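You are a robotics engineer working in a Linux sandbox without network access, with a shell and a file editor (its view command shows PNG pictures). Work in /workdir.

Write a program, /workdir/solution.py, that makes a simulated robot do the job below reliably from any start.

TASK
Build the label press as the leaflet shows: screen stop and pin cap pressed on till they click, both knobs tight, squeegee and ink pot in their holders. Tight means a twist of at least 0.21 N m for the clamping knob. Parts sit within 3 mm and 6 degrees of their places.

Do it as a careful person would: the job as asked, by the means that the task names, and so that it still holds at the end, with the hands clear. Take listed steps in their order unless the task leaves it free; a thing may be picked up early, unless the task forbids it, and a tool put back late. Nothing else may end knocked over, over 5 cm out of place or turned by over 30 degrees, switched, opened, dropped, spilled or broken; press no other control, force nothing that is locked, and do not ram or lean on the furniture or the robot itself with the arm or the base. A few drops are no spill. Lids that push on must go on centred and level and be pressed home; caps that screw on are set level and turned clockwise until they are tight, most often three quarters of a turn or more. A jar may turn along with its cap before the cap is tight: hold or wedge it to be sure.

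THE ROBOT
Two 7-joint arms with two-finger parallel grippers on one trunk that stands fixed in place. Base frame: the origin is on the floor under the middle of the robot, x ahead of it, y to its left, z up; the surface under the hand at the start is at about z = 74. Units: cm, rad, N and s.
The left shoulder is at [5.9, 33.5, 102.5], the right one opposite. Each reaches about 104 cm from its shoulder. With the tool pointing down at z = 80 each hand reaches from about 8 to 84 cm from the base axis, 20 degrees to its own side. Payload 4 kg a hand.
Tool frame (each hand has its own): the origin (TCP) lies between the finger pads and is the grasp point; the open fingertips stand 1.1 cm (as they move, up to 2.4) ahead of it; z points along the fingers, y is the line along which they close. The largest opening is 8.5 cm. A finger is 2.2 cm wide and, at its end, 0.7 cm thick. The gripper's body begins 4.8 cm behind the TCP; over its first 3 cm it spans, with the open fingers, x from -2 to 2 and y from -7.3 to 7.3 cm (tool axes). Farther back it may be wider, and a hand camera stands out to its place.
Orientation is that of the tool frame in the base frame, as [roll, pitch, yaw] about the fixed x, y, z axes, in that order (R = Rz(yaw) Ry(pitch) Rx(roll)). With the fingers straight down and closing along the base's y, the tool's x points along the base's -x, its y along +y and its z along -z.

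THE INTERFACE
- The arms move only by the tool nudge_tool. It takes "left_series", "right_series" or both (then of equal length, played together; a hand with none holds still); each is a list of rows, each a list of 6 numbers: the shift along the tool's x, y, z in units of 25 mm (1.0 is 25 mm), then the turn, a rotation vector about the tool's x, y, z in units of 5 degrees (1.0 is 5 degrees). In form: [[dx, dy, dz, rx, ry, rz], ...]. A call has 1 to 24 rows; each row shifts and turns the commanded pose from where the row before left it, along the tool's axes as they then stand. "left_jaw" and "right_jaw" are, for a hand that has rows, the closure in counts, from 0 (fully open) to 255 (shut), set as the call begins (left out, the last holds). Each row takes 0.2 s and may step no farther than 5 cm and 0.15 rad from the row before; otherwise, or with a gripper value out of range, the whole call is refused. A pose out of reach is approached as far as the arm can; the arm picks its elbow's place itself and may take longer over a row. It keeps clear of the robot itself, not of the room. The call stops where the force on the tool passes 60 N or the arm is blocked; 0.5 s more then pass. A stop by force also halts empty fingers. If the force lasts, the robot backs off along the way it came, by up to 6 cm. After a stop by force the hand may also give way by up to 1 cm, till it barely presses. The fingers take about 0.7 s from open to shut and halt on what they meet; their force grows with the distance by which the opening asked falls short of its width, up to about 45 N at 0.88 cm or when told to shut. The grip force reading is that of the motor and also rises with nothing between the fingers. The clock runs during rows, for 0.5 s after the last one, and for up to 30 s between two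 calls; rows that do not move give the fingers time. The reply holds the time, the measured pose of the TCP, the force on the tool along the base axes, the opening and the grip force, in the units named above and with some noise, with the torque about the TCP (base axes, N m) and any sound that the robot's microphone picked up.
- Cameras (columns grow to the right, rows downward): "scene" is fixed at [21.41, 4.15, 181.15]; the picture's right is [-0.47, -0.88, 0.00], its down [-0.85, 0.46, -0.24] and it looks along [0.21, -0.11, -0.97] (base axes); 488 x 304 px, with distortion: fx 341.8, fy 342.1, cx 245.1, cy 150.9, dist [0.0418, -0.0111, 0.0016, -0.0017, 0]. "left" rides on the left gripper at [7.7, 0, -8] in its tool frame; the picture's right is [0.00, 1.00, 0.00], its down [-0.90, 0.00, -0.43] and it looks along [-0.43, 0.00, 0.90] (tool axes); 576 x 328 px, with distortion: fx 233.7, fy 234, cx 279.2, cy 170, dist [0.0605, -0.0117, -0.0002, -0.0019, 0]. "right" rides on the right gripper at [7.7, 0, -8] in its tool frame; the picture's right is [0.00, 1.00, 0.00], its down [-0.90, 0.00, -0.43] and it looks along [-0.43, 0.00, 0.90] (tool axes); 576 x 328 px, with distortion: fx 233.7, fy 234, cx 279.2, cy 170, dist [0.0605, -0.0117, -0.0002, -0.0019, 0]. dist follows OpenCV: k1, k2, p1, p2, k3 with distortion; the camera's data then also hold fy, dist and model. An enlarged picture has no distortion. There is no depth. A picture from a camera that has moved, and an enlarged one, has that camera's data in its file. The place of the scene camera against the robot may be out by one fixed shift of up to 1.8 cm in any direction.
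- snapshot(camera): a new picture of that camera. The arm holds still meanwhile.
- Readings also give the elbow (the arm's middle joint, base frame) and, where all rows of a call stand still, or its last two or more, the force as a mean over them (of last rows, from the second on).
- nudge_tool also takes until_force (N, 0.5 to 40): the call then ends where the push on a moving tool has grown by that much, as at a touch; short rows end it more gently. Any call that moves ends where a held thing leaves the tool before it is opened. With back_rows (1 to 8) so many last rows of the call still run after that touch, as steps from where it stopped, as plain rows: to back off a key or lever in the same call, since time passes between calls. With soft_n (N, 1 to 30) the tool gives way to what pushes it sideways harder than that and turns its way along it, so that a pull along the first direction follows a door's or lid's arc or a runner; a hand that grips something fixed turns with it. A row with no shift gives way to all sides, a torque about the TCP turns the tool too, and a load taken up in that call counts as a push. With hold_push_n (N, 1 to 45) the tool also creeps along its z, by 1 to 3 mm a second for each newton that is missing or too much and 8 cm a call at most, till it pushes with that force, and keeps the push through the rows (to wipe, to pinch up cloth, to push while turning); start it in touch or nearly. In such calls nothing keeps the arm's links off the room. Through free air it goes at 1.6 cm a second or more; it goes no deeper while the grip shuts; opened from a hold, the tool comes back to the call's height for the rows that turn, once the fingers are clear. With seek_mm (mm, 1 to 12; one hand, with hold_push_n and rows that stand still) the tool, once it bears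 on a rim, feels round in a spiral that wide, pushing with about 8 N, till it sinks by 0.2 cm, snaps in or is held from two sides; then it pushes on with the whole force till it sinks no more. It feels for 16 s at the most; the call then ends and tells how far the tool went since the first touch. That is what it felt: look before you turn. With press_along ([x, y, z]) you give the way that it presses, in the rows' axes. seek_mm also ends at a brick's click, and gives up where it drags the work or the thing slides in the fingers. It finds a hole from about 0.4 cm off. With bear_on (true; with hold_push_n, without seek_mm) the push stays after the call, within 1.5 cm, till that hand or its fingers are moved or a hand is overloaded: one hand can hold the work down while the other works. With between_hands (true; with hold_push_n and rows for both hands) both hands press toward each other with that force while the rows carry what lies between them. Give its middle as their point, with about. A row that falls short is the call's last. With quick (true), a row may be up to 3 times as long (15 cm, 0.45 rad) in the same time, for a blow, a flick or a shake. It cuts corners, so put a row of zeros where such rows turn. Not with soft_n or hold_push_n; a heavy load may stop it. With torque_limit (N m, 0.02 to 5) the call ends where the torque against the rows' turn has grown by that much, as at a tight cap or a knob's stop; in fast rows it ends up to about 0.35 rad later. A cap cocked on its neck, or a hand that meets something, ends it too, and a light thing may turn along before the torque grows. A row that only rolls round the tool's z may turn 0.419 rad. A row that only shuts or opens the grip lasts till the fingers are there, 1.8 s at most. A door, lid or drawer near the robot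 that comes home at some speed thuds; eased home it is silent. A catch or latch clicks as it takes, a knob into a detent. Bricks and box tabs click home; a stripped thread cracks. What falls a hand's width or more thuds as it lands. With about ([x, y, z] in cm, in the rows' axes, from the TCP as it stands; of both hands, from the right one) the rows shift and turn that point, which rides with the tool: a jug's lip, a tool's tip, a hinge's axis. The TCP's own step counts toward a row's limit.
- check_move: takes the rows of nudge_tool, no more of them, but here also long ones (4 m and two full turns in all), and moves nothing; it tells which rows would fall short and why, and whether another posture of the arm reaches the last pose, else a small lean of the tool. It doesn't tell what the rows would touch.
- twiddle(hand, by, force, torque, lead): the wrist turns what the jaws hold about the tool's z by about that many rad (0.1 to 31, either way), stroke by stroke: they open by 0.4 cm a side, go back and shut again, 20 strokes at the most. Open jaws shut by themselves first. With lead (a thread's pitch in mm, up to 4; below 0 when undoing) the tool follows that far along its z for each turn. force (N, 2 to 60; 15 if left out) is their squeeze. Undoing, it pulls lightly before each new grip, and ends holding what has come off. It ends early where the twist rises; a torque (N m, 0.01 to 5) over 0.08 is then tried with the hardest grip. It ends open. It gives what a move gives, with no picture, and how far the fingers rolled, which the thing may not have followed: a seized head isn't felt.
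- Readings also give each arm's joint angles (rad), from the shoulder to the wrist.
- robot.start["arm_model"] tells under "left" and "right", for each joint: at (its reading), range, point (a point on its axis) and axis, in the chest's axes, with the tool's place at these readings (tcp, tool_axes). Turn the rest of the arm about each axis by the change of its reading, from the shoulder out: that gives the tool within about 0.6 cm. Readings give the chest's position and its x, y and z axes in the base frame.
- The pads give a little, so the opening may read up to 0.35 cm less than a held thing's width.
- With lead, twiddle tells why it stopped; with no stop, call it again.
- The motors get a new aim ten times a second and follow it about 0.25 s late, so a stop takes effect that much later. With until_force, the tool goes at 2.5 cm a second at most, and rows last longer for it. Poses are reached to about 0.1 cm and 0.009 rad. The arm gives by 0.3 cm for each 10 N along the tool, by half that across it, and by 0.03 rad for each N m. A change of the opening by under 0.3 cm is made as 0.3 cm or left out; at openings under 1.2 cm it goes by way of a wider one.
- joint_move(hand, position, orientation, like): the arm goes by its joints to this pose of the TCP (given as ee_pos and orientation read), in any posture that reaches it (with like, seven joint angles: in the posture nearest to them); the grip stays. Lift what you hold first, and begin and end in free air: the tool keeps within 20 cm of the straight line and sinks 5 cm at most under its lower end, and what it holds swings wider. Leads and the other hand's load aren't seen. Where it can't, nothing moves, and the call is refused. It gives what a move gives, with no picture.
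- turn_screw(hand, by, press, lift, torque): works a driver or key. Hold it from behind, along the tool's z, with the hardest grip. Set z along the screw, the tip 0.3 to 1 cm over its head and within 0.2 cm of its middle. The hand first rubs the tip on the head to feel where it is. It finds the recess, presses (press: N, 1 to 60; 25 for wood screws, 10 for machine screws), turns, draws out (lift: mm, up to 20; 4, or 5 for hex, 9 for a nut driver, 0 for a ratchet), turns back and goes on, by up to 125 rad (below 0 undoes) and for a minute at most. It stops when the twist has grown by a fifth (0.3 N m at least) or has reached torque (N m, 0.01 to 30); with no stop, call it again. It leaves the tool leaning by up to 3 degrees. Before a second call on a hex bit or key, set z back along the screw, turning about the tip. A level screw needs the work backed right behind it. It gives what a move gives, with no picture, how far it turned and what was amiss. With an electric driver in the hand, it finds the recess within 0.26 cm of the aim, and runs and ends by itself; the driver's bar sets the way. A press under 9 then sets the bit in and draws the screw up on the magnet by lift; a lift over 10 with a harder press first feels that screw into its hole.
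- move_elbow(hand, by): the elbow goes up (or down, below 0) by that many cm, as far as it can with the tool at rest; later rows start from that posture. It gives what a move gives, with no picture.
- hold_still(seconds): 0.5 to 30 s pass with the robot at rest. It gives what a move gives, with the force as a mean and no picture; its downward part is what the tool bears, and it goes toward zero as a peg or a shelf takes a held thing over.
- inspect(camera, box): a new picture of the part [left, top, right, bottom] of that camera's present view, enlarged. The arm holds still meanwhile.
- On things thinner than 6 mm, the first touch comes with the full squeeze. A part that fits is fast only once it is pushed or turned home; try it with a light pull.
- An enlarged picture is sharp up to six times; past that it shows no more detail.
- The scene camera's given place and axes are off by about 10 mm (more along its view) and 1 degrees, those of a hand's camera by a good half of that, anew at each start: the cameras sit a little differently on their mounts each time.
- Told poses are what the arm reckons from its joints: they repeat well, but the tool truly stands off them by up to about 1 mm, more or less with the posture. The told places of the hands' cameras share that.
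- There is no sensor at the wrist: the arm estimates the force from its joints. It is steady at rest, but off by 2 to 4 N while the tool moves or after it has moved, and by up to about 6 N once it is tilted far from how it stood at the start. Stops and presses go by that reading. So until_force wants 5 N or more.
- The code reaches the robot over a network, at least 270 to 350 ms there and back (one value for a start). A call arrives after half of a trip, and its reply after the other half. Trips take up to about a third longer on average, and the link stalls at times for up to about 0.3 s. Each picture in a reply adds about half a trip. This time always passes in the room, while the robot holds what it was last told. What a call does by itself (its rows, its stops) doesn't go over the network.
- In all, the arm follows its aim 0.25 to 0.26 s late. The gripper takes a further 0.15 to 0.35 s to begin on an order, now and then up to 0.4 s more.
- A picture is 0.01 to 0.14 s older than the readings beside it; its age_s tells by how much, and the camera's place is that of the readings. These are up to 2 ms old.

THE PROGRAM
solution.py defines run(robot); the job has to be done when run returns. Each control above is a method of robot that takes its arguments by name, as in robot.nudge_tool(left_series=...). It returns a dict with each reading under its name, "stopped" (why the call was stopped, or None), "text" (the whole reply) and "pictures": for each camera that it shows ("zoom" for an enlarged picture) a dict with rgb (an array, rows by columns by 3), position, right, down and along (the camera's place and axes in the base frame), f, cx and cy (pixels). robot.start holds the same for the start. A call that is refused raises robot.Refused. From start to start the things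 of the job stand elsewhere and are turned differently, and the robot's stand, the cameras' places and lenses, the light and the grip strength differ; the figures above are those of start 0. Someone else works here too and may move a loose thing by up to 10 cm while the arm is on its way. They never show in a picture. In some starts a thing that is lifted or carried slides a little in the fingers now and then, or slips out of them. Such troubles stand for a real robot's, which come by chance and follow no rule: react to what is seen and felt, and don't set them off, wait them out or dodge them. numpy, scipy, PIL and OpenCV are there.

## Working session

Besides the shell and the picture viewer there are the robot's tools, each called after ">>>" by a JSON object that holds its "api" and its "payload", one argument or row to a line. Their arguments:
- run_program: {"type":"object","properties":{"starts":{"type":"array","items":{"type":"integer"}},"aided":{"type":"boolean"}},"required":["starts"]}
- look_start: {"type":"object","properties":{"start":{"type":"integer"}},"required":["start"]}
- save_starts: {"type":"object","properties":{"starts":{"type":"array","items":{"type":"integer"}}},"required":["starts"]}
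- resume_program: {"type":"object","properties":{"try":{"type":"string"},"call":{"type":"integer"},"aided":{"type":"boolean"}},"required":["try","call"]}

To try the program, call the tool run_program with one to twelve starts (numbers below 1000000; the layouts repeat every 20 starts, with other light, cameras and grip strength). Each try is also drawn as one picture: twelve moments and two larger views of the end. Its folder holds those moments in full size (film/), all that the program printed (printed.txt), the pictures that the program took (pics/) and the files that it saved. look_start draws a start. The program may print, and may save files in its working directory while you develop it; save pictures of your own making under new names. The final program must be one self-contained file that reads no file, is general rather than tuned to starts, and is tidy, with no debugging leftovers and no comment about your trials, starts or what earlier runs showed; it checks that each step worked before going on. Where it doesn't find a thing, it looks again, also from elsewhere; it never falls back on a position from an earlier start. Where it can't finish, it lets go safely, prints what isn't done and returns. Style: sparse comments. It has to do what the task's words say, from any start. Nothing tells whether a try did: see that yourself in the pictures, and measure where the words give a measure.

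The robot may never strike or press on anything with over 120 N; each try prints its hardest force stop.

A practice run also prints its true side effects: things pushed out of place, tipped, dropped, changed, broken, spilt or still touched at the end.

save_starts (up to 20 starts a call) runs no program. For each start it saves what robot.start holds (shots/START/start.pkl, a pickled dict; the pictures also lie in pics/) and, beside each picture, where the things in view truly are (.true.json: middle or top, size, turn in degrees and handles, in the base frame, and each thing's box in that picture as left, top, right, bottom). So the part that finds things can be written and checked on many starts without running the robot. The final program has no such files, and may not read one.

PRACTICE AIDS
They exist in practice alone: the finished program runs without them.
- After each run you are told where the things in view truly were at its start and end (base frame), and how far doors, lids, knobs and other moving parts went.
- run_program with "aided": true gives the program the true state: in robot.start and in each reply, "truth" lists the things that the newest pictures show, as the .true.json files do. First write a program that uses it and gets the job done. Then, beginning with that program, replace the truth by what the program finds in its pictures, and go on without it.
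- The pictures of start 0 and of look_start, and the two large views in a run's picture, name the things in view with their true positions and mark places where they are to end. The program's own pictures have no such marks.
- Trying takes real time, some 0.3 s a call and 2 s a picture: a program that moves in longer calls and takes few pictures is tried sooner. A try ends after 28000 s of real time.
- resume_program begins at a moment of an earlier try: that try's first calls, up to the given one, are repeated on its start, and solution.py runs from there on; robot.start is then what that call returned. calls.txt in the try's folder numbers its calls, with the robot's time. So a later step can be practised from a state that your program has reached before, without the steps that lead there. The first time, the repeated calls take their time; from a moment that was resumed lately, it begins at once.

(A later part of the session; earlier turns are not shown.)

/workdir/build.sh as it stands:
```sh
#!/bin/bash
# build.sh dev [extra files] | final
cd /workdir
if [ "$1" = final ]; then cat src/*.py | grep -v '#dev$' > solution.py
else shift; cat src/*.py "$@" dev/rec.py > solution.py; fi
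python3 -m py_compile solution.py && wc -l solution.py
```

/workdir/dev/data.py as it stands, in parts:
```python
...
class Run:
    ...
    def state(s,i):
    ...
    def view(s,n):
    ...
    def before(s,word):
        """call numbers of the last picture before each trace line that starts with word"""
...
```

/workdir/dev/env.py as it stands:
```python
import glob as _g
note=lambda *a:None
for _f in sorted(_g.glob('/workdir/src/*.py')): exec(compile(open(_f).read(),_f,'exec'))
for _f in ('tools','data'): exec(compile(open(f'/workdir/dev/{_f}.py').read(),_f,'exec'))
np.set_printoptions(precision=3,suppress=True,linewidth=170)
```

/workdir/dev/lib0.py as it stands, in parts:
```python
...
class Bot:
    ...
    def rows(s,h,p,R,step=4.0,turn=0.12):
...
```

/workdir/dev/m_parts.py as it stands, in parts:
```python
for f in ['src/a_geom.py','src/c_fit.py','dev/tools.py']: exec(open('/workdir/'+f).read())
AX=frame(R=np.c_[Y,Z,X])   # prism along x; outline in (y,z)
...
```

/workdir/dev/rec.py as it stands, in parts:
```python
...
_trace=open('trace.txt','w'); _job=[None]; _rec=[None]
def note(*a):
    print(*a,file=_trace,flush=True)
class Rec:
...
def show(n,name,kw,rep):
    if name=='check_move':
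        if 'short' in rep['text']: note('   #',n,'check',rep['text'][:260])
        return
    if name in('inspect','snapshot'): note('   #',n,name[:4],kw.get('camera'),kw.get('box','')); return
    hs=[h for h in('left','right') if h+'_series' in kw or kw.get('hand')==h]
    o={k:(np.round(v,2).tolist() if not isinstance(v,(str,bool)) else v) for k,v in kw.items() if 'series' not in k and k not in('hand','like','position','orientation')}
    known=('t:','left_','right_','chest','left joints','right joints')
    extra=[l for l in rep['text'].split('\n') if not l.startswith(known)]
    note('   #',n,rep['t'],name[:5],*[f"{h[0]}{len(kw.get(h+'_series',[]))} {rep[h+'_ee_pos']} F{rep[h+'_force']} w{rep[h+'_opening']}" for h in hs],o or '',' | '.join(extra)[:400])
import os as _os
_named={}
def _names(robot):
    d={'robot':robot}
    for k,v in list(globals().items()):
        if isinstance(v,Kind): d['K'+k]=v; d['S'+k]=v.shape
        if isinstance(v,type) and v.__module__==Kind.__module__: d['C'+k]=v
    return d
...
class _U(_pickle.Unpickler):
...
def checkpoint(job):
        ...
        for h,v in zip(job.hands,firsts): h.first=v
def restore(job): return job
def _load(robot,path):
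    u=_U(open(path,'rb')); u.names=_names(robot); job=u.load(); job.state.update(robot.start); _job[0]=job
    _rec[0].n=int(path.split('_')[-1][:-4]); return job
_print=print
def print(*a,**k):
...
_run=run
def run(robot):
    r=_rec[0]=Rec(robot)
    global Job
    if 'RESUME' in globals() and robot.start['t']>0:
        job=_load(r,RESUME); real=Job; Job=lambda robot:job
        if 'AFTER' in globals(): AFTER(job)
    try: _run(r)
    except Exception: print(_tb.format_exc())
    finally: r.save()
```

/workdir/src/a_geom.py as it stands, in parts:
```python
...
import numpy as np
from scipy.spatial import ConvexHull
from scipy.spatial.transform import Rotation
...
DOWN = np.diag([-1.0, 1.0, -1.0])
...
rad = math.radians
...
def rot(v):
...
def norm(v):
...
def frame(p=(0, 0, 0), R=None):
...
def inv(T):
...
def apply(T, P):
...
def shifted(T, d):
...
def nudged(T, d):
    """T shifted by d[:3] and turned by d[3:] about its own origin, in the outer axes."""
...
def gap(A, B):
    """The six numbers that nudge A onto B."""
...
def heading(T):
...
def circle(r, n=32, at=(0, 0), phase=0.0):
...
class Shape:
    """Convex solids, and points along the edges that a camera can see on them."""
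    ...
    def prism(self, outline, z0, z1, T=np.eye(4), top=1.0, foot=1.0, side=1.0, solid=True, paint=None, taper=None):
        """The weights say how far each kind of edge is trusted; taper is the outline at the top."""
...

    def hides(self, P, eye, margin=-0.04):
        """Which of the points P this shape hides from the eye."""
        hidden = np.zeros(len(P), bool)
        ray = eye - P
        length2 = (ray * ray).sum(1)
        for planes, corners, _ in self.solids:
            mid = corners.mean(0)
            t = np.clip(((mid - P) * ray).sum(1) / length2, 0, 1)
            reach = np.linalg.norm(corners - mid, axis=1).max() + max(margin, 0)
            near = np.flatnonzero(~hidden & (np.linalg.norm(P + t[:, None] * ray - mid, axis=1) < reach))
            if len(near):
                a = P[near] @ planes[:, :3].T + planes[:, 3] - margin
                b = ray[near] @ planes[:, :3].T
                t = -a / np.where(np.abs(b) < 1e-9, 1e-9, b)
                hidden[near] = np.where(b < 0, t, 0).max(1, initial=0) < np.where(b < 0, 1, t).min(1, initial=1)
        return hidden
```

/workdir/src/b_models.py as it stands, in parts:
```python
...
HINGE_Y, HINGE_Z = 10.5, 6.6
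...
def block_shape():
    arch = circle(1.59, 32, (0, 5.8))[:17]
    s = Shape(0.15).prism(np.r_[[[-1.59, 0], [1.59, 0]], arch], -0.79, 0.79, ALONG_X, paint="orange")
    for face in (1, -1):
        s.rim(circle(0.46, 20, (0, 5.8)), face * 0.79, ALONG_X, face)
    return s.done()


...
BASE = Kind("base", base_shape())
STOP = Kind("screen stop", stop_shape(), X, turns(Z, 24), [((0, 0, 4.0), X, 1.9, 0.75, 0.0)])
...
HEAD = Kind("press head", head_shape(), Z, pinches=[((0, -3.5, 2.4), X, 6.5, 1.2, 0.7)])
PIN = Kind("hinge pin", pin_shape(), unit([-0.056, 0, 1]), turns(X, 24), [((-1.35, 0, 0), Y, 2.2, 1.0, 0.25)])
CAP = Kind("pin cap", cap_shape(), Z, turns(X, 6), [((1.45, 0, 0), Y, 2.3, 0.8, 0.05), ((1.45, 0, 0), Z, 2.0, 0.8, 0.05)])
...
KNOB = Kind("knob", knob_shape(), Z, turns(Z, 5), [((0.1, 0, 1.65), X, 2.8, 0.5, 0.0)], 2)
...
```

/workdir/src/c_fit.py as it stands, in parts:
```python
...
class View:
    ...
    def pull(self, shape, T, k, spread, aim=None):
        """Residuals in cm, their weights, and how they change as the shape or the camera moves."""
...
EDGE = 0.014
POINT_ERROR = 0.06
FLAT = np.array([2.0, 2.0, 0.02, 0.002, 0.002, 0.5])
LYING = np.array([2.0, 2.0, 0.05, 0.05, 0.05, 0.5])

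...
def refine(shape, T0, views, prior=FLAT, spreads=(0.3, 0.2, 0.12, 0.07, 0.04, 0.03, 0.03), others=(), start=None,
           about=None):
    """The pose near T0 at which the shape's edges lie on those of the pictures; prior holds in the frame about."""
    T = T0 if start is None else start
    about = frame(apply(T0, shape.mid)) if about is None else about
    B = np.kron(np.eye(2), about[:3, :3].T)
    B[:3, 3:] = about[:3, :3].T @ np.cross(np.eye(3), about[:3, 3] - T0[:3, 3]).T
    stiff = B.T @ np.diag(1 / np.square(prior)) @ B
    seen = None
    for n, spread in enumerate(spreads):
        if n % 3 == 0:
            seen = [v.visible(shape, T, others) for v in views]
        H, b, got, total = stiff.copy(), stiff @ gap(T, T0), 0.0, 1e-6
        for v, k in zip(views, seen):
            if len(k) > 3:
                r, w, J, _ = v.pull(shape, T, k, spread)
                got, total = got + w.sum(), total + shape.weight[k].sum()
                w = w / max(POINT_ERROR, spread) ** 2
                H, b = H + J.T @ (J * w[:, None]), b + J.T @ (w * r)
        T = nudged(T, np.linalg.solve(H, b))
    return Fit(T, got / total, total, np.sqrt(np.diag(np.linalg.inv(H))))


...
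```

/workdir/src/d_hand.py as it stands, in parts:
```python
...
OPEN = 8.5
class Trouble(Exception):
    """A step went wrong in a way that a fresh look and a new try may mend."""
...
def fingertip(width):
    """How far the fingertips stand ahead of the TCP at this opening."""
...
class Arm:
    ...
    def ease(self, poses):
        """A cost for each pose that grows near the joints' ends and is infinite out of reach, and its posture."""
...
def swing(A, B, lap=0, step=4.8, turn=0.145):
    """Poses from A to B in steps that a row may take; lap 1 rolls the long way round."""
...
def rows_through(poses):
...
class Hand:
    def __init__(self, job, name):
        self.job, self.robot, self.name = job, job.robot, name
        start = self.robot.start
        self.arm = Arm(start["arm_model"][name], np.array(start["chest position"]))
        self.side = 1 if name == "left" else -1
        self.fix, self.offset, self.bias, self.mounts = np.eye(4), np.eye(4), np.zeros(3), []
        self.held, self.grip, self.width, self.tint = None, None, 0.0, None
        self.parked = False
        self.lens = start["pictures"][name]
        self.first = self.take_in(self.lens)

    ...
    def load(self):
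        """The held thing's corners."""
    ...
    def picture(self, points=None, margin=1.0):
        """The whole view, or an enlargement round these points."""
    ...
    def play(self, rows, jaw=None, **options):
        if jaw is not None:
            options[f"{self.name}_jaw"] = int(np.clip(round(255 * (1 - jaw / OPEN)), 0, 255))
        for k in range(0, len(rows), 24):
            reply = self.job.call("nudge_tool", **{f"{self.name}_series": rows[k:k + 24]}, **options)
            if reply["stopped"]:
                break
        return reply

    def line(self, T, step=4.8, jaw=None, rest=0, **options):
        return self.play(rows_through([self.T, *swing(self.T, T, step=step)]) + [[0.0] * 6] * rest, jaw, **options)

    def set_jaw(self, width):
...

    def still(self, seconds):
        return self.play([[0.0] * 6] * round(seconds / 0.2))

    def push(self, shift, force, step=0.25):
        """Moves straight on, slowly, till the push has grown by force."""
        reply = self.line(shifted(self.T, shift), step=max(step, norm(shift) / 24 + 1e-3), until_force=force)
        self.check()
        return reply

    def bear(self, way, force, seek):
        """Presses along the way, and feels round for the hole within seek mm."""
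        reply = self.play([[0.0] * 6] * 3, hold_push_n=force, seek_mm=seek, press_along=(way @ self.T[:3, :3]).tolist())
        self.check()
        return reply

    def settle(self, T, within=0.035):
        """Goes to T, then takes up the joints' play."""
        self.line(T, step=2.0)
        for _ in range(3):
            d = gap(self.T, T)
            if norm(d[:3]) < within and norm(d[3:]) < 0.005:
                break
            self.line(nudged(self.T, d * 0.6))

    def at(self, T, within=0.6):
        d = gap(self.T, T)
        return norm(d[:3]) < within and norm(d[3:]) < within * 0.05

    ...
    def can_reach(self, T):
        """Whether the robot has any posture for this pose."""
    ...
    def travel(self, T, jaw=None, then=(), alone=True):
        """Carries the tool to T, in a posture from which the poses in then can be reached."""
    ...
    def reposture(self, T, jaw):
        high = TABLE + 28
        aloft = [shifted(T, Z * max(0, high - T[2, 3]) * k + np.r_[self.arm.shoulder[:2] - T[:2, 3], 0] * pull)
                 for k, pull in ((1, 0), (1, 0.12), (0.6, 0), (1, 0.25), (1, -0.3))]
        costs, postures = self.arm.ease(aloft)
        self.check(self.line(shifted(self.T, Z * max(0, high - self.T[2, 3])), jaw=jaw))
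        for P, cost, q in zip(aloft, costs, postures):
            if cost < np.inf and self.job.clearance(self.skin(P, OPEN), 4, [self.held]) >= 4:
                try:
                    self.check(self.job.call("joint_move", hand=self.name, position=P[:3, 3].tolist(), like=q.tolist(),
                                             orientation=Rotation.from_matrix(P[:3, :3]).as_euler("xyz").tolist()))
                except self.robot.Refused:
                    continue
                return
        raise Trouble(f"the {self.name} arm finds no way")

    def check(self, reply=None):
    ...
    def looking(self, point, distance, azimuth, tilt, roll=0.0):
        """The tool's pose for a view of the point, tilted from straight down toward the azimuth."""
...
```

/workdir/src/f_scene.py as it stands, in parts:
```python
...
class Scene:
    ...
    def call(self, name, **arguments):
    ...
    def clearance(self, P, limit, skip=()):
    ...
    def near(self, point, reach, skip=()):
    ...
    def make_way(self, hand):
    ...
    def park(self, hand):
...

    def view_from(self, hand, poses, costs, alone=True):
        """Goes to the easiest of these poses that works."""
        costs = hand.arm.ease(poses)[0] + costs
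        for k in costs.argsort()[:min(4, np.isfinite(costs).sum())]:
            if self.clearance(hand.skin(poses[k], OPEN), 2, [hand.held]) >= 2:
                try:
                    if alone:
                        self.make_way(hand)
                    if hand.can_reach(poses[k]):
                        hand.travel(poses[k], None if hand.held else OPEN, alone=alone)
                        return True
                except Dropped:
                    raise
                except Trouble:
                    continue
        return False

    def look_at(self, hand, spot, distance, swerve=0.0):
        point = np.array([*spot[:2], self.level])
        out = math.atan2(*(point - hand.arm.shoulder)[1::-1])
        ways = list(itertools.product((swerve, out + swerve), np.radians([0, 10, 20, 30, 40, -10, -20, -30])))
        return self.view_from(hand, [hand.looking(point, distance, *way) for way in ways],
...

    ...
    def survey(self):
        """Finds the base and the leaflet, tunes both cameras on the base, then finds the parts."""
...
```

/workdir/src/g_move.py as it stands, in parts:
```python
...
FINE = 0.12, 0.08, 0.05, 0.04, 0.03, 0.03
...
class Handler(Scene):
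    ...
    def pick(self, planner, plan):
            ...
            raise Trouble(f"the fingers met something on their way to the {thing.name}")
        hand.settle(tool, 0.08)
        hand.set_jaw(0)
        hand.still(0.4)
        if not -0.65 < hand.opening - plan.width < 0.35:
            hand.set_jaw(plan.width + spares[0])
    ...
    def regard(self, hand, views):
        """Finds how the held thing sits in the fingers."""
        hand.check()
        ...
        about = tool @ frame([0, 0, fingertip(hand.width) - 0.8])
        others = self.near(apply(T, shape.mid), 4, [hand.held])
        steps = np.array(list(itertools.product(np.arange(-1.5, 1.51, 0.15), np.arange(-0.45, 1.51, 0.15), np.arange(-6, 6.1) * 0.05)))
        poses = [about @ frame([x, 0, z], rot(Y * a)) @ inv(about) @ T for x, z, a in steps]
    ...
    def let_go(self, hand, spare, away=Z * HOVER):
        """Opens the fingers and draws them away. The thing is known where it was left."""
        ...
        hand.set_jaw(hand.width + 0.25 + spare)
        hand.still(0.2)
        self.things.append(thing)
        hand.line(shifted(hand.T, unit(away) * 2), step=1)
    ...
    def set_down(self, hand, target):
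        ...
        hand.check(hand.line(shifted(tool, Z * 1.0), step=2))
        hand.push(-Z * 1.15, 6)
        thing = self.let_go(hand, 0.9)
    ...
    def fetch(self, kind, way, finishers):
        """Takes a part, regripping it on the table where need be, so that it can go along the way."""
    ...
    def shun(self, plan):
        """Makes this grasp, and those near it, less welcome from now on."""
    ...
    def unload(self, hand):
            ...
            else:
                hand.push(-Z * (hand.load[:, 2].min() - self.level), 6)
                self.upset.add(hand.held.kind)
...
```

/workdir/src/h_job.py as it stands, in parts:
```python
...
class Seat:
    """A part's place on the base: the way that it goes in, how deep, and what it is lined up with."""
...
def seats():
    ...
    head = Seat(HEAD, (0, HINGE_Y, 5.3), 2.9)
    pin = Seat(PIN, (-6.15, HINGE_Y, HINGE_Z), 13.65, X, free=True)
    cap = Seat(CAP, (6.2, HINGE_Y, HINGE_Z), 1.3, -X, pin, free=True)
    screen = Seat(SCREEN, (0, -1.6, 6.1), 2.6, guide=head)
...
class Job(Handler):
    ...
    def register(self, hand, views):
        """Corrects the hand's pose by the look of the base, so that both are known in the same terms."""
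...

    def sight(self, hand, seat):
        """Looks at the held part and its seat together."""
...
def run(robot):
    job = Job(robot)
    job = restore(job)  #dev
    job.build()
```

View /workdir/view/a.png

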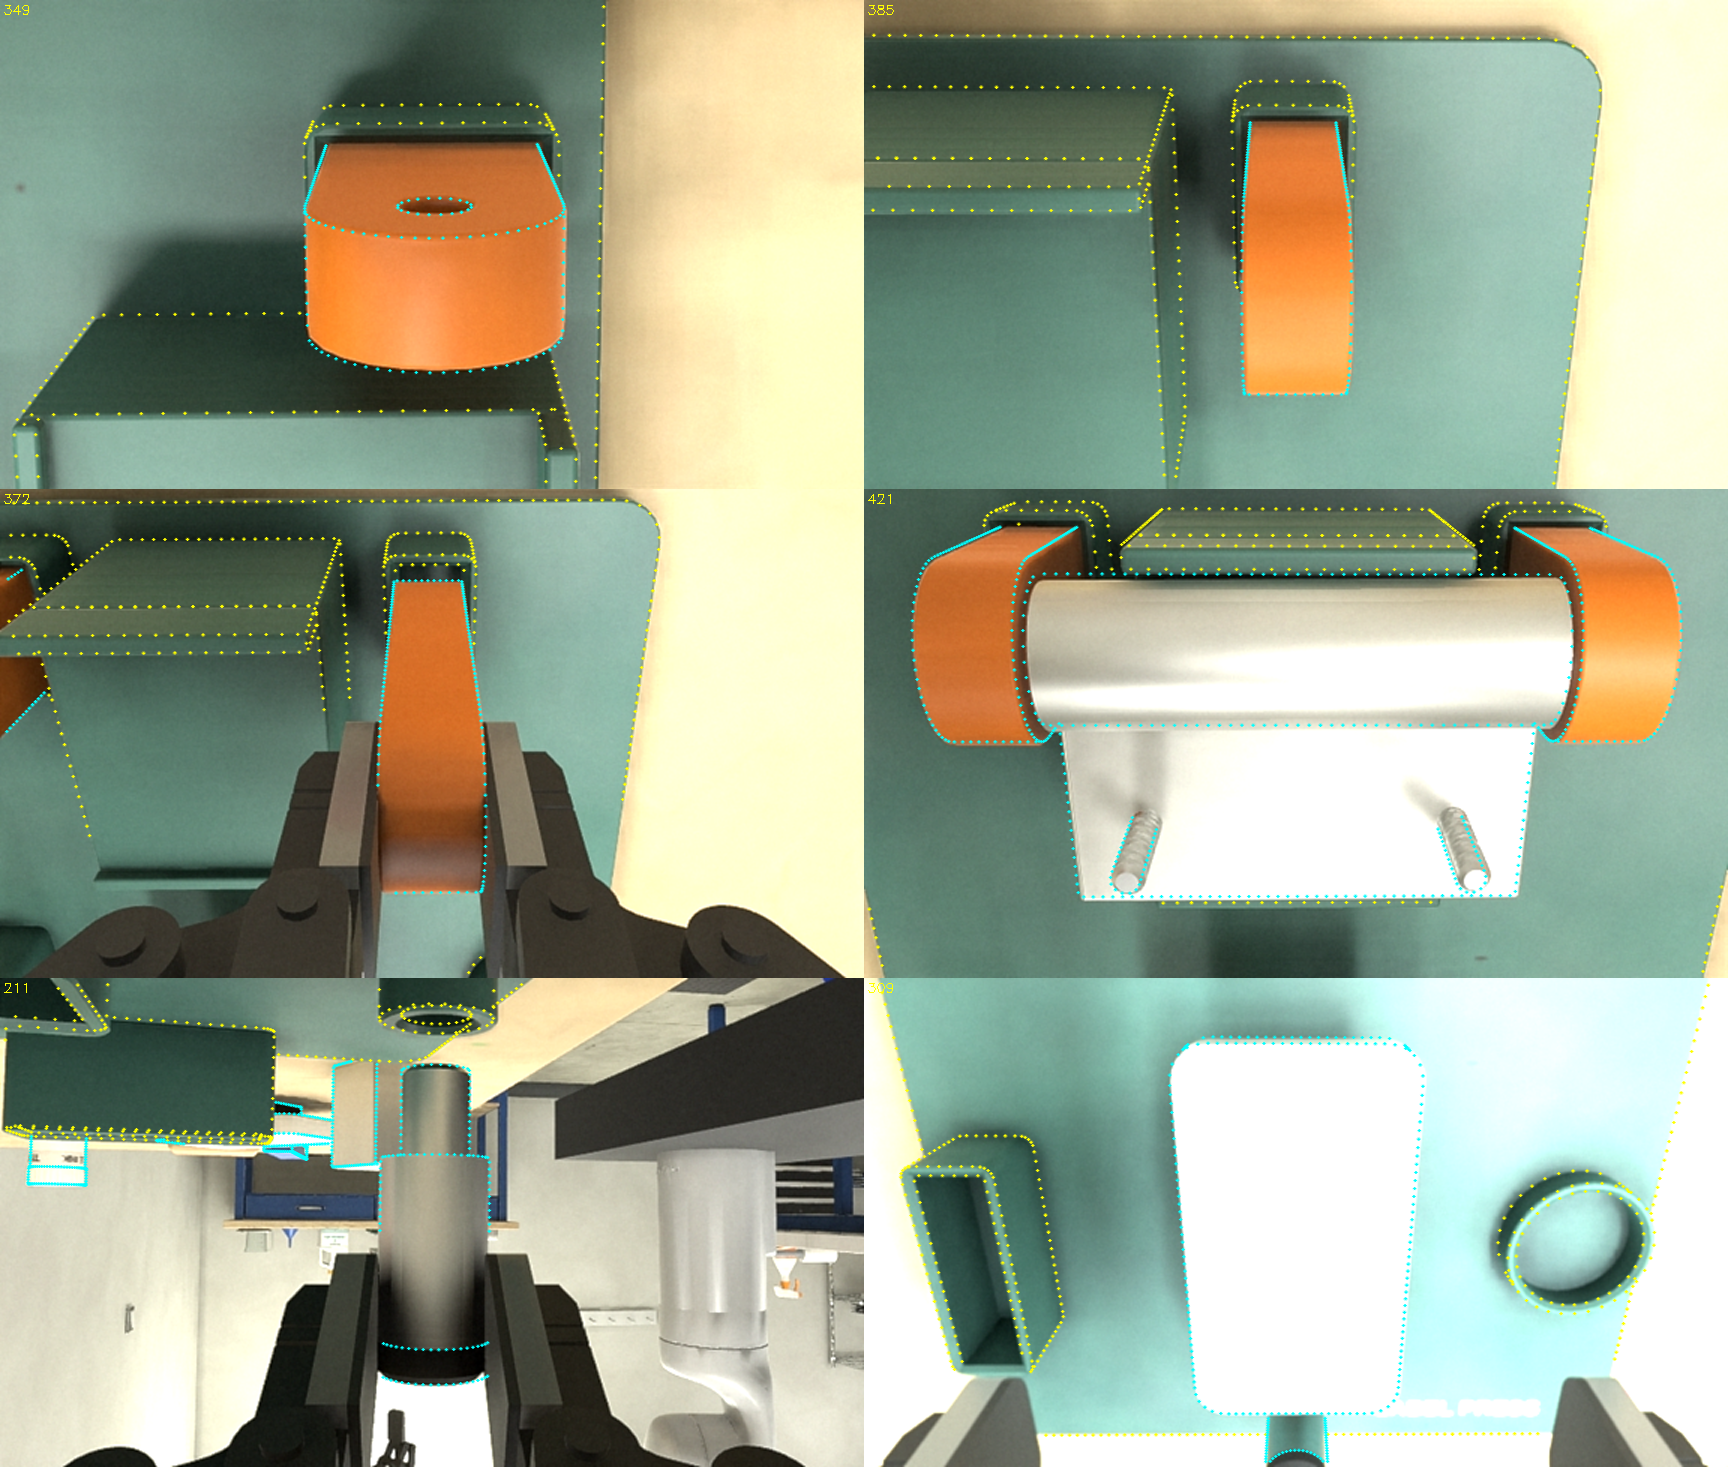

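```bash
cd /workdir; cat > /tmp/ed.py <<'E'
def sub(f,a,b,n=1):
    f='/workdir/'+f; s=open(f).read(); assert s.count(a)>=1,(f,a); open(f,'w').write(s.replace(a,b) if n==0 else s.replace(a,b,n))
def between(f,a,b,new):
    f='/workdir/'+f; s=open(f).read(); i=s.index(a); j=s.index(b,i+1) if b else len(s); open(f,'w').write(s[:i]+new+s[j:])
E
python3 - <<'E'
exec(open('/tmp/ed.py').read())
f='src/c_fit.py'
sub(f,'''    stiff = B.T @ np.diag(1 / np.square(prior)) @ B
    seen = None
''','''    stiff = B.T @ np.diag(1 / np.square(prior)) @ B
    seen, swell = None, 0.0
''')
sub(f,'''        H, b, got, total = stiff.copy(), stiff @ gap(T, T0), 0.0, 1e-6
        for v, k in zip(views, seen):
            if len(k) > 3:
                r, w, J, _ = v.pull(shape, T, k, spread)
                got, total = got + w.sum(), total + shape.weight[k].sum()
                w = w / max(POINT_ERROR, spread) ** 2
                H, b = H + J.T @ (J * w[:, None]), b + J.T @ (w * r)
        T = nudged(T, np.linalg.solve(H, b))
''','''        H, b, got, total = np.pad(stiff, (0, 1)), np.r_[stiff @ gap(T, T0), 0], 0.0, 1e-6
        H[6, 6] = 1 / SWELL ** 2
        for v, k in zip(views, seen):
            if len(k) > 3:
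                r, w, J, _ = v.pull(shape, T, k, spread)
                got, total = got + w.sum(), total + shape.weight[k].sum()
                J = np.c_[J, shape.outward(k, apply(inv(T), v.eye), J[:, :3] @ T[:3, :3])]
                w = w / max(POINT_ERROR, spread) ** 2
                H, b = H + J.T @ (J * w[:, None]), b + J.T @ (w * r)
        T = nudged(T, np.linalg.solve(H, b)[:6])
''')
sub(f,"    seen, swell = None, 0.0\n","    seen = None\n")
sub(f,"POINT_ERROR = 0.06\n","POINT_ERROR = 0.06\nSWELL = 0.03  # how far outlines may seem to stand out, or in, as a whole\n")
sub('src/a_geom.py','''    def hides(self, P, eye, margin=-0.04):''','''    def outward(self, k, eye, ways):
        """For edge points on the outline, 1 where the way leads out of the shape and -1 where into it; else 0."""
        d = eye - self.P[k]
        outline = ((d * self.n1[k]).sum(1) > 0) != ((d * self.n2[k]).sum(1) > 0)
        return np.sign((ways * (self.n1[k] + self.n2[k])).sum(1)) * outline

    def hides(self, P, eye, margin=-0.04):''')
f='src/b_models.py'
sub(f,'''circle(1.59, 32, (0, 5.8))[:17]
    s = Shape(0.15).prism(np.r_[[[-1.59, 0], [1.59, 0]], arch], -0.79, 0.79,''','''circle(1.6, 32, (0, 5.8))[:17]
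    s = Shape(0.15).prism(np.r_[[[-1.6, 0], [1.6, 0]], arch], -0.8, 0.8,''')
sub(f,'face * 0.79','face * 0.8')
f='src/d_hand.py'
sub(f,'''        for k in range(0, len(rows), 24):
            reply = self.job.call("nudge_tool", **{f"{self.name}_series": rows[k:k + 24]}, **options)
''','''        for k in range(0, len(rows), 24):
            reply = self.job.call("nudge_tool", **{f"{self.name}_series": rows[k:k + 24]}, **options)
            self.reckon(rows[k:k + 24])
''')
sub(f,'''    def line(self, T, step=4.8, jaw=None, rest=0, **options):
        return self.play(rows_through([self.T, *swing(self.T, T, step=step)]) + [[0.0] * 6] * rest, jaw, **options)
''','''    def reckon(self, rows):
        """Each move ends with an error of its own; mean is the pose about which they scatter."""
        for row in np.array(rows):
            self.mean = self.mean @ frame(row[:3] * 2.5, rot(row[3:] * rad(5)))
        miss = gap(self.mean, self.told)
        self.mean = nudged(self.mean, miss * (0.35 if norm(miss[:3]) < 0.17 and norm(miss[3:]) < 0.012 else 1))

    def rows_to(self, T, step):
        A = self.offset @ shifted(self.mean, self.bias)
        return rows_through([A, *swing(A, T, step=step)])

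    def line(self, T, step=4.8, jaw=None, rest=0, **options):
        return self.play(self.rows_to(T, step) + [[0.0] * 6] * rest, jaw, **options)
''')
between(f,'    def push(self','    def bear(self','''    def push(self, T, force, step=0.25):
        """Moves on to T, slowly, till the push has grown by force."""
        reply = self.line(T, max(step, norm(gap(self.T, T)[:3]) / 22), until_force=force)
        self.check()
        return reply

''')
between(f,'    def settle(self','    def at(self','')
sub(f,"        self.parked = False\n        self.lens","        self.parked, self.mean = False, self.told\n        self.lens")
sub(f,'''                except self.robot.Refused:
                    continue
                return''','''                except self.robot.Refused:
                    continue
                self.reckon([])
                return''')
sub('dev/rec.py',"extra=[l for l in rep['text'].split('\\n') if not l.startswith(known)]","extra=[l for l in rep['text'].split('\\n') if not l.startswith(known)]\n    extra=[_re.sub(r'; the commanded pose now lies.*','',_re.sub(r'(left|right) joints allow.*','',l)).replace('the force on the tool changed by as much as was asked','TOUCH') for l in extra]")
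sub('dev/rec.py',"def note(*a):\n    print(*a,file=_trace,flush=True)","import re as _re\ndef note(*a):\n    print(_re.sub(r' +',' ',_re.sub(r'np.float(64|32)\\(([^)]*)\\)|array',r'\\2',' '.join(map(str,a)))),file=_trace,flush=True)")
E
cat > /tmp/t5.py <<'E'
exec(open('/workdir/dev/env.py').read())
for SWELL in (0.0001,0.03):
  print('swell',SWELL)
  for name in('009_start40','009_start45','009_start42'):
    r=Run(name); out=[]
    for n in r.before('examine'):
        vs=[r.view(n-1),r.view(n)]; th=vs[1].things; base=th[0][1]; k,T,_=th[-1]
        others=[(a.shape,P) for a,P,_ in th]
        f=refine(BASE.shape,base,vs,np.array([0.25,0.25,0.15,0.006,0.006,0.01]),(0.2,0.15,0.12)+FINE,others[1:],about=frame(vs[0].eye))
        for v in vs: v.told=base@inv(f.T)@v.told
        fit=refine(k.shape,T,vs,np.array([0.1,0.1,0.15,0.02,0.02,0.03]),FINE+FINE[-3:],others[:-1])
        out.append(apply(inv(base)@fit.T,k.shape.mid)-apply(inv(base)@T,k.shape.mid))
    print(*[str(np.round(o*100).astype(int)) for o in out])
E
python3 /tmp/t5.py
```

```text
swell 0.0001
[-8 -4 -4] [ 3 -1  3] [ 8  1 18] [-3  1 -9] [ 0 16 15] [ 3 -4  4]
[-4  0 -1] [ 1 -4 -2] [1 7 0] [-3  0  1] [ 4 12 15] [ 3 -7  1]
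[-2 -2  7] [-1 -2 -2] [-3 -4 -2] [ 3 12 16] [-1 -1 -2] [ 0 -5  3]
swell 0.03
[7 0 1] [3 0 0] [ 8 -2 12] [-4  1 -6] [ 0  6 -4] [ 3 -4  3]
[-4  0  0] [ 0 -2 -3] [ 0  6 -2] [ 0 -1 -3] [ 4  4 -1] [ 3 -7  1]
[-1 -2  9] [-2 -1 -2] [-3 -5  1] [3 1 0] [ 0 -1 -1] [-1 -4  1]
```

```bash
cd /workdir; python3 - <<'E'
exec(open('/tmp/ed.py').read())
f='src/g_move.py'
sub(f,"        hand.settle(tool, 0.08)\n","")
sub(f,"        hand.still(0.4)\n","")
sub(f,"        hand.still(0.2)\n","")
sub(f,"hand.push(-Z * 1.15, 6)","hand.push(shifted(tool, -Z * 0.15), 6)")
sub(f,"hand.push(-Z * (hand.load[:, 2].min() - self.level), 6)","hand.push(shifted(hand.T, -Z * (hand.load[:, 2].min() - self.level)), 6)")
sub(f,'''        others = self.near(apply(T, shape.mid), 4, [hand.held])
''','''        others = self.near(apply(T, shape.mid), 4, [hand.held]) + view.screens * (len(views) > 1)
''')
between('src/d_hand.py','    def still(self','    def push(self','')
f='src/f_scene.py'
between(f,'    def view_from(','    def look_at(','''    def view_from(self, hand, poses, costs, alone=True, jaw=OPEN, margin=2.0, ahead=None):
        """Goes to the easiest of these poses that works, and from which the tool can move by ahead."""
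        costs = hand.arm.ease(poses)[0] + costs
        other = self.other(hand)
        skin = cKDTree(other.skin(other.T, other.opening))
        clear = (poses[k] for k in costs.argsort()[:np.isfinite(costs).sum()]
                 if self.clearance(hand.skin(poses[k], jaw), margin, [hand.held]) >= margin
                 and (alone or skin.query(hand.skin(poses[k], jaw))[0].min() > 4))
        for T in itertools.islice(clear, 5 if alone else 14):
            try:
                if alone:
                    self.make_way(hand)
                if hand.can_reach(T):
                    hand.travel(T, None if hand.held else jaw, [] if ahead is None else [shifted(T, ahead)], alone)
                    return True
            except Dropped:
                raise
            except Trouble:
                continue
        return False

''')
sub('src/a_geom.py','from scipy.spatial import ConvexHull','from scipy.spatial import ConvexHull, cKDTree')
f='src/h_job.py'
between(f,'    def sight(','def run(robot)','''    def look(self, hand, points, margin=1.5):
        """An enlarged picture of these points, in the base's terms."""
        views = [hand.picture(), hand.picture(points, margin)]
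        if not self.register(hand, views):
            raise Trouble("the base is not where it was")
        return views[1]

    def aim(self, hand, seat, back):
        """The tool's pose that holds the part so far before its place."""
        return shifted(self.goal(seat, hand.T @ hand.grip), -self.way(seat) * back) @ inv(hand.grip)

    def short(self, hand, seat):
        """How far the held part still has to go."""
        short = (self.goal(seat) - hand.T @ hand.grip)[:3, 3] @ self.way(seat)
        note("short", round(short, 2))  #dev
        return short

    def line_up(self, hand, seat, helper=None):
        for _ in range(4):
            points = np.r_[hand.load, hand.load + self.way(seat) * 2]
            self.regard(hand, [self.look(eye, points, 1.0) for eye in (helper, hand) if eye])
            tool = self.aim(hand, seat, seat.depth + 0.7)
            off = apply(tool @ hand.grip, seat.kind.shape.corners) - hand.load
            note("line up", gap(hand.T @ hand.grip, tool @ hand.grip).round(3))  #dev
            hand.check(hand.line(tool, 1.0))
            if np.linalg.norm(off, axis=1).max() < 0.3:
                return

    def insert(self, hand, seat):
        hand.push(self.aim(hand, seat, seat.drop - 0.12), 9)
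        if self.short(hand, seat) > seat.drop + 0.15:
            hand.bear(self.way(seat), 12, 3)
        if self.short(hand, seat) > seat.drop + 0.3:
            raise Trouble(f"the {seat.kind.name} does not go in")

    def present(self, seat, finishers=None):
        """Brings a part before its seat."""
        goal, way = self.goal(seat), self.way(seat)
        path = [shifted(goal, -way * back + Z * up) for back, up in ((seat.depth + 2, 3), (seat.depth + 2, 0), (seat.depth / 2 + 0.5, 0), (seat.drop, 0))]
        plan = self.fetch(seat.kind, path, finishers or self.hands)
        hand = plan.hand
        tool = shifted(plan.target, way * seat.drop) @ inv(hand.grip)
        try:
            hand.travel(shifted(tool, -way * (seat.depth + 2)), then=[shifted(tool, -way * seat.drop)])
        except Trouble:
            self.shun(plan)
            raise
        return hand

    def hands_toward(self, way):
        """The hands that can work from this side of the base without crossing the other."""
        return [hand for hand in self.hands if hand.side * way[1] > -0.4]

    def leave(self, hand, seat):
        thing = self.let_go(hand, 0.6)
        thing.T, thing.fitted, seat.thing = self.goal(seat, thing.T), True, thing
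        self.examine(hand, seat)

    def examine(self, hand, seat):
        thing = seat.thing
        hand.set_jaw(OPEN)
        view = self.look(hand, thing.corners)
        fit = refine(thing.shape, thing.T, [view], np.array([0.1, 0.1, 0.15, 0.02, 0.02, 0.03]), FINE, self.near(thing.mid, 10, [thing]))
        note("examine", thing.name, gap(inv(self.base.T) @ thing.T, inv(self.base.T) @ fit.T).round(3), round(fit.support, 2))  #dev
        if thing.kind is HEAD:
            thing.T = nudged(thing.T, gap(thing.T, fit.T) * (0.7, 0.7, 0, 0, 0, 0.7))

    def poke(self, hand, point, way, alone=True):
        """Brings the shut fingers 2 cm before the point, ready to push it along the way."""
        tips = np.array([(x, y, fingertip(0)) for x in (-1.1, 1.1) for y in (-0.7, 0.7)])
        poses, costs = [], []
        for yaw, lean, roll in itertools.product(np.radians(range(0, 360, 30)), np.radians([0, 20, 40, 60]), (0, math.pi)):
            R = rot(Z * (heading(self.base.T) + yaw)) @ rot(-Y * lean) @ DOWN @ rot(Z * roll)
            reach = tips @ R.T @ way
            if R[:, 2] @ way > -0.01 and abs(R[:, 1] @ way) < 0.6:
                poses.append(frame(point - way * 2 - R @ tips[reach > reach.max() - 0.05].mean(0), R))
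                costs.append(2 * abs(R[:, 1] @ way) + abs(lean - (0.35 if abs(way[2]) < 0.5 else 0)))
        if not self.view_from(hand, poses, np.array(costs), alone, 0.0, 0.3, way * 3):
            raise Trouble("the fingers can't get there to push")

    def watch(self, hand, point, axis):
        """Brings the hand's camera to a low view of the point, across the axis."""
        across = math.atan2(axis[1], axis[0]) + math.pi / 2
        ways = list(itertools.product((22, 30), (0, math.pi), np.radians([0, -25, 25, -45, 45]), np.radians([65, 55, 45]), np.radians([0, 90, 180, 270])))
        poses = [hand.looking(point, distance, across + side + swerve, tilt, roll) for distance, side, swerve, tilt, roll in ways]
        costs = [distance / 30 + 1.5 * abs(swerve) + 2 * (1.2 - tilt) for distance, _, swerve, tilt, _ in ways]
        return self.view_from(hand, poses, np.array(costs), False)

    def fit_plain(self, seat):
        hand = self.present(seat)
        self.line_up(hand, seat)
        self.insert(hand, seat)
        self.leave(hand, seat)

    def fit_stop(self, seat):
        hand = self.present(seat)
        self.line_up(hand, seat)
        hand.push(self.aim(hand, seat, -0.1), 8)
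        self.short(hand, seat)
        hand.push(self.aim(hand, seat, -1.0), 28)
        self.short(hand, seat)
        hand.line(shifted(hand.T, Z * 0.6))
        self.leave(hand, seat)

    def fit_pin(self, seat):
        way = self.way(seat)
        hand = self.present(seat, self.hands_toward(-way))
        helper = self.other(hand)
        watching = self.watch(helper, self.goal(seat)[:3, 3] - way * 4, way)
        self.line_up(hand, seat, helper if watching else None)
        self.park(helper)
        for back in (seat.depth - 3, 3.5, -0.1):
            hand.push(self.aim(hand, seat, back), 12)
            if self.short(hand, seat) > back + 0.5:
                hand.bear(way, 12, 3)
                self.short(hand, seat)
        self.leave(hand, seat)

    def fit_cap(self, seat):
        way, pin = self.way(seat), seat.guide.thing
        hand = self.present(seat, self.hands_toward(-way))
        backer = self.other(hand)
        self.poke(backer, apply(pin.T, (-1.9, 0, 0)), -way, False)
        backer.push(shifted(backer.T, -way * 2.6), 6)
        self.line_up(hand, seat)
        hand.push(self.aim(hand, seat, 0), 7)
        self.short(hand, seat)
        rows = {f"{h.name}_series": [[*(d @ h.T[:3, :3] * 0.05 / 2.5).tolist(), 0, 0, 0]] * 24 for h, d in ((hand, way), (backer, -way))}
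        self.call("nudge_tool", **rows, until_force=28)
        self.short(hand, seat)
        rows = {f"{h.name}_series": [[*(d @ h.T[:3, :3] * -0.2 / 2.5).tolist(), 0, 0, 0]] * 3 for h, d in ((hand, way), (backer, -way))}
        self.call("nudge_tool", **rows)
        hand.reckon([])
        backer.reckon([])
        backer.line(shifted(backer.T, way * 1.5))
        self.park(backer)
        self.leave(hand, seat)

    def fit_knob(self, seat):
        hand = self.present(seat)
        self.line_up(hand, seat)
        hand.push(self.aim(hand, seat, 0), 6)
        self.short(hand, seat)
        for _ in range(4):
            reply = self.call("twiddle", hand=hand.name, by=15, torque=0.35, lead=1.0)
            self.short(hand, seat)
            if "twist" in reply["text"]:
                break
        hand.reckon([])
        self.leave(hand, seat)

    def build(self):
        if self.base is None:
            self.survey()
        for seat in self.seats:
            if seat.thing is None:
                checkpoint(self)  #dev
                {STOP: self.fit_stop, PIN: self.fit_pin, CAP: self.fit_cap, KNOB: self.fit_knob}.get(seat.kind, self.fit_plain)(seat)


''')
sub(f,"pin = Seat(PIN, (-6.15, HINGE_Y, HINGE_Z), 13.65, X, free=True)","pin = Seat(PIN, (-6.15, HINGE_Y, HINGE_Z), 13.65, X, head, free=True)")
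sub(f,"cap = Seat(CAP, (6.2, HINGE_Y, HINGE_Z), 1.3, -X, pin, free=True)","cap = Seat(CAP, (6.2, HINGE_Y, HINGE_Z), 1.3, -X, head, free=True)")
sub(f,"way, pin = self.way(seat), seat.guide.thing","way, pin = self.way(seat), next(t for t in self.things if t.kind is PIN)")
sub(f,"    job = restore(job)  #dev\n","")
sub('dev/rec.py',"def restore(job): return job\n","")
sub('dev/rec.py',"_rec[0].n=int(path","\n    for h in job.hands: h.mean=h.told\n    fresh=seats()\n    for a,b in zip(fresh,job.seats): a.thing=b.thing\n    job.seats=fresh\n    _rec[0].n=int(path")
E
grep -n "_rec\[0\].n=int" -B6 dev/rec.py | head -12; grep CHECKPOINT runs/009_start4*/trace.txt | tr '\n' ' '
cat > res.sh <<'E'
#!/bin/bash
# res.sh run call [extra files]
cd /workdir; echo "RESUME='/workdir/runs/$1/state_$2.pkl'" > /tmp/resume.py; ls runs/$1/state_$2.pkl; shift; shift; ./build.sh dev /tmp/resume.py "$@"
E
chmod +x res.sh; cat > tr.sh <<'E'
#!/bin/bash
# tr.sh run [grep -v pattern]
cat /workdir/runs/$1*/trace.txt | grep -v "insp \|snap \(left\|right\)\|check \(left\|right\)" | cut -c1-${2:-260}
E
chmod +x tr.sh
```

```text
66-    u=_U(open(path,'rb')); u.names=_names(robot); job=u.load(); job.state.update(robot.start); _job[0]=job
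67-    
68-    for h in job.hands: h.mean=h.told
69-    fresh=seats()
70-    for a,b in zip(fresh,job.seats): a.thing=b.thing
71-    job.seats=fresh
72:    _rec[0].n=int(path.split('_')[-1][:-4]); return job
runs/009_start40/trace.txt:CHECKPOINT 178 runs/009_start40/trace.txt:CHECKPOINT 225 runs/009_start40/trace.txt:CHECKPOINT 268 runs/009_start40/trace.txt:CHECKPOINT 309 runs/009_start40/trace.txt:CHECKPOINT 349 runs/009_start40/trace.txt:CHECKPOINT 385 runs/009_start42/trace.txt:CHECKPOINT 118 runs/009_start42/trace.txt:CHECKPOINT 158 runs/009_start42/trace.txt:CHECKPOINT 196 runs/009_start42/trace.txt:CHECKPOINT 231 runs/009_start42/trace.txt:CHECKPOINT 274 runs/009_start42/trace.txt:CHECKPOINT 313 runs/009_start45/trace.txt:CHECKPOINT 126 runs/009_start45/trace.txt:CHECKPOINT 169 runs/009_start45/trace.txt:CHECKPOINT 214 runs/009_start45/trace.txt:CHECKPOINT 251 runs/009_start45/trace.txt:CHECKPOINT 289 runs/009_start45/trace.txt:CHECKPOINT 325 
```

```bash
cd /workdir; cat > res.sh <<'E'
#!/bin/bash
# res.sh [extra files]: resumes from whichever saved state fits robot.start
cd /workdir; echo "RESUME=True" > /tmp/resume.py; ./build.sh dev /tmp/resume.py "$@"
E
python3 - <<'E'
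exec(open('/tmp/ed.py').read())
sub('dev/rec.py',"        job=_load(r,RESUME);","""        import glob
        def fits(f):
            try: j=_peek(r,f)
            except Exception: return False
            return all(norm(np.subtract(j.state[k],robot.start[k]))<0.08 for k in('left_ee_pos','right_ee_pos')) and abs(j.state['t']-robot.start['t'])<8
        path=next(f for f in sorted(glob.glob('/workdir/runs/*/state_*.pkl'),reverse=True) if fits(f)); note('RESUMED',path)
        job=_load(r,path);""")
sub('dev/rec.py',"def _load(robot,path):","def _peek(robot,path):\n    u=_U(open(path,'rb')); u.names=_names(robot); return u.load()\ndef _load(robot,path):")
E
./res.sh; ls -la runs/009_start45/state_325.pkl; sed -n 324,326p runs/009_start45/calls.txt
```

```text
2030 solution.py
-rw-r--r-- 1 agent agent 1721009 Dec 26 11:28 runs/009_start45/state_325.pkl
324 405.1 s snapshot
325 405.5 s inspect
326 406.2 s check_move
```

>>> {"api": "resume_program", "payload": {
  "try": "009_start45",
  "call": 325,
  "aided": true
}}

```text
start 45: the program ran to its end; ended at 406 s after 0 calls; force stops 0; side effects: none; picture: runs/010_start45/film.png
truly, at the start (base frame, cm): press base middle [34.3, -28.9, 77.3], turned -94.0 degrees; platen post middle [24.4, 13.1, 76.0], turned -6.0 degrees; label platen middle [23.7, 3.6, 75.0], turned 139.0 degrees; hinge block middle [55.8, -31.8, 77.7], turned 119.0 degrees; hinge block middle [30.6, -46.7, 77.7], turned -44.0 degrees; press head middle [55.3, -55.3, 75.7], turned 105.0 degrees; hinge pin middle [51.4, -1.6, 76.4], turned 0.0 degrees; printing screen middle [32.8, -73.5, 74.7], turned -149.0 degrees; clamp bar middle [24.9, -10.8, 74.5], turned -3.0 degrees; squeegee middle [38.9, 8.4, 74.9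], turned -120.0 degrees; white ink pot middle [45.4, 22.4, 76.0], turned -56.0 degrees; pin cap middle [46.4, -44.2, 75.0], turned 90.0 degrees; screen stop middle [32.1, -1.0, 74.9], turned 109.0 degrees; clamping knob middle [37.3, -46.3, 75.1], turned -89.0 degrees; clamping knob middle [56.9, -72.2, 75.1], turned -166.0 degrees; leaflet middle [73.6, -35.7, 87.3], turned -82.0 degrees
truly, at the end (base frame, cm): press base middle [34.3, -28.9, 77.3], turned -94.0 degrees; platen post middle [31.2, -28.7, 76.7], turned 177.0 degrees; label platen middle [31.2, -28.7, 78.7], turned 87.0 degrees; hinge block middle [44.5, -34.9, 78.4], turned 86.0 degrees; hinge block middle [45.2, -24.2, 78.4], turned 86.0 degrees; press head middle [55.3, -55.3, 75.7], turned 105.0 degrees; hinge pin middle [51.4, -1.6, 76.4], turned 0.0 degrees; printing screen middle [32.8, -73.5, 74.7], turned -149.0 degrees; clamp bar middle [24.9, -10.8, 74.5], turned -3.0 degrees; squeegee middle [38.9, 8.4, 74.9], turned -120.0 degrees; white ink pot middle [45.4, 22.4, 76.0], turned -56.0 degrees; pin cap middle [46.4, -44.2, 75.0], turned 90.0 degrees; screen stop middle [23.7, -28.2, 77.5], turned 25.0 degrees; clamping knob middle [37.3, -46.3, 75.1], turned -89.0 degrees; clamping knob middle [56.9, -72.2, 75.1], turned -166.0 degrees; leaflet middle [73.6, -35.7, 87.3], turned -82.0 degrees
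Traceback (most recent call last):
  File "solution.py", line 2028, in run
    try: _run(r)
         ~~~~^^^
  File "solution.py", line 1931, in run
    job.build()
    ~~~~~~~~~^^
  File "solution.py", line 1925, in build
    checkpoint(self)  #dev
    ~~~~~~~~~~^^^^^^
  File "solution.py", line 1995, in checkpoint
    p.dump(job)
    ~~~~~~^^^^^
_pickle.PicklingError: Can't pickle <class '<run_path>.Job'>: import of module '<run_path>' failed

# real 0 s, waiting 0 s; robot 406 s
```

```bash
cd /workdir; python3 - <<'E'
exec(open('/tmp/ed.py').read())
sub('dev/rec.py',"d['C'+k]=v","d['C'+v.__name__]=v")
sub('dev/rec.py',"    global Job\n","    global Job,real\n")
E
rm -rf runs/010_start45/state*; ./res.sh
```

```text
2030 solution.py
```

>>> {"api": "resume_program", "payload": {
  "try": "009_start45",
  "call": 325,
  "aided": true
}}

```text
start 45: the program ran to its end; ended at 470 s after 49 calls; force stops 0; side effects: lp pin is still touched; picture: runs/011_start45/film.png
truly, at the start (base frame, cm): press base middle [34.3, -28.9, 77.3], turned -94.0 degrees; platen post middle [24.4, 13.1, 76.0], turned -6.0 degrees; label platen middle [23.7, 3.6, 75.0], turned 139.0 degrees; hinge block middle [55.8, -31.8, 77.7], turned 119.0 degrees; hinge block middle [30.6, -46.7, 77.7], turned -44.0 degrees; press head middle [55.3, -55.3, 75.7], turned 105.0 degrees; hinge pin middle [51.4, -1.6, 76.4], turned 0.0 degrees; printing screen middle [32.8, -73.5, 74.7], turned -149.0 degrees; clamp bar middle [24.9, -10.8, 74.5], turned -3.0 degrees; squeegee middle [38.9, 8.4, 74.9], turned -120.0 degrees; white ink pot middle [45.4, 22.4, 76.0], turned -56.0 degrees; pin cap middle [46.4, -44.2, 75.0], turned 90.0 degrees; screen stop middle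 [32.1, -1.0, 74.9], turned 109.0 degrees; clamping knob middle [37.3, -46.3, 75.1], turned -89.0 degrees; clamping knob middle [56.9, -72.2, 75.1], turned -166.0 degrees; leaflet middle [73.6, -35.7, 87.3], turned -82.0 degrees
truly, at the end (base frame, cm): press base middle [34.3, -28.9, 77.3], turned -94.0 degrees; platen post middle [31.2, -28.7, 76.7], turned 177.0 degrees; label platen middle [31.2, -28.7, 78.7], turned 87.0 degrees; hinge block middle [44.5, -34.9, 78.4], turned 86.0 degrees; hinge block middle [45.2, -24.1, 78.4], turned 86.0 degrees; press head middle [42.8, -29.3, 80.9], turned -93.0 degrees; hinge pin middle [51.4, -1.6, 100.7], turned 1.0 degrees; printing screen middle [32.8, -73.5, 74.7], turned -149.0 degrees; clamp bar middle [24.9, -10.8, 74.5], turned -3.0 degrees; squeegee middle [38.9, 8.4, 74.9], turned -120.0 degrees; white ink pot middle [45.4, 22.4, 76.0], turned -56.0 degrees; pin cap middle [46.4, -44.2, 75.0], turned 90.0 degrees; screen stop middle [23.7, -28.2, 77.5], turned 25.0 degrees; clamping knob middle [37.3, -46.3, 75.1], turned -89.0 degrees; clamping knob middle [56.9, -72.2, 75.1], turned -166.0 degrees
Traceback (most recent call last):
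  File "solution.py", line 2028, in run
    try: _run(r)
         ~~~~^^^
  File "solution.py", line 1931, in run
    job.build()
    ~~~~~~~~~^^
  File "solution.py", line 1926, in build
    {STOP: self.fit_stop, PIN: self.fit_pin, CAP: self.fit_cap, KNOB: self.fit_knob}.get(seat.kind, self.fit_plain)(seat)
    ~~~~~~~~~~~~~~~~~~~~~~~~~~~~~~~~~~~~~~~~~~~~~~~~~~~~~~~~~~~~~~~~~~~~~~~~~~~~~~~~~~~~~~~~~~~~~~~~~~~~~~~~~~~~~~~^^^^^^
  File "solution.py", line 1875, in fit_pin
    hand = self.present(seat, self.hands_toward(-way))
  File "solution.py", line 1812, in present
    hand.travel(shifted(tool, -way * (seat.depth + 2)), then=[shifted(tool, -way * seat.drop)])
    ~~~~~~~~~~~^^^^^^^^^^^^^^^^^^^^^^^^^^^^^^^^^^^^^^^^^^^^^^^^^^^^^^^^^^^^^^^^^^^^^^^^^^^^^^^^
  File "solution.py", line 1140, in travel
    self.reposture(T, jaw)
    ~~~~~~~~~~~~~~^^^^^^^^
  File "solution.py", line 1161, in reposture
    raise Trouble(f"the {self.name} arm finds no way")
<run_path>.Trouble: the left arm finds no way

# real 88 s, waiting 81 s; robot 469 s
```

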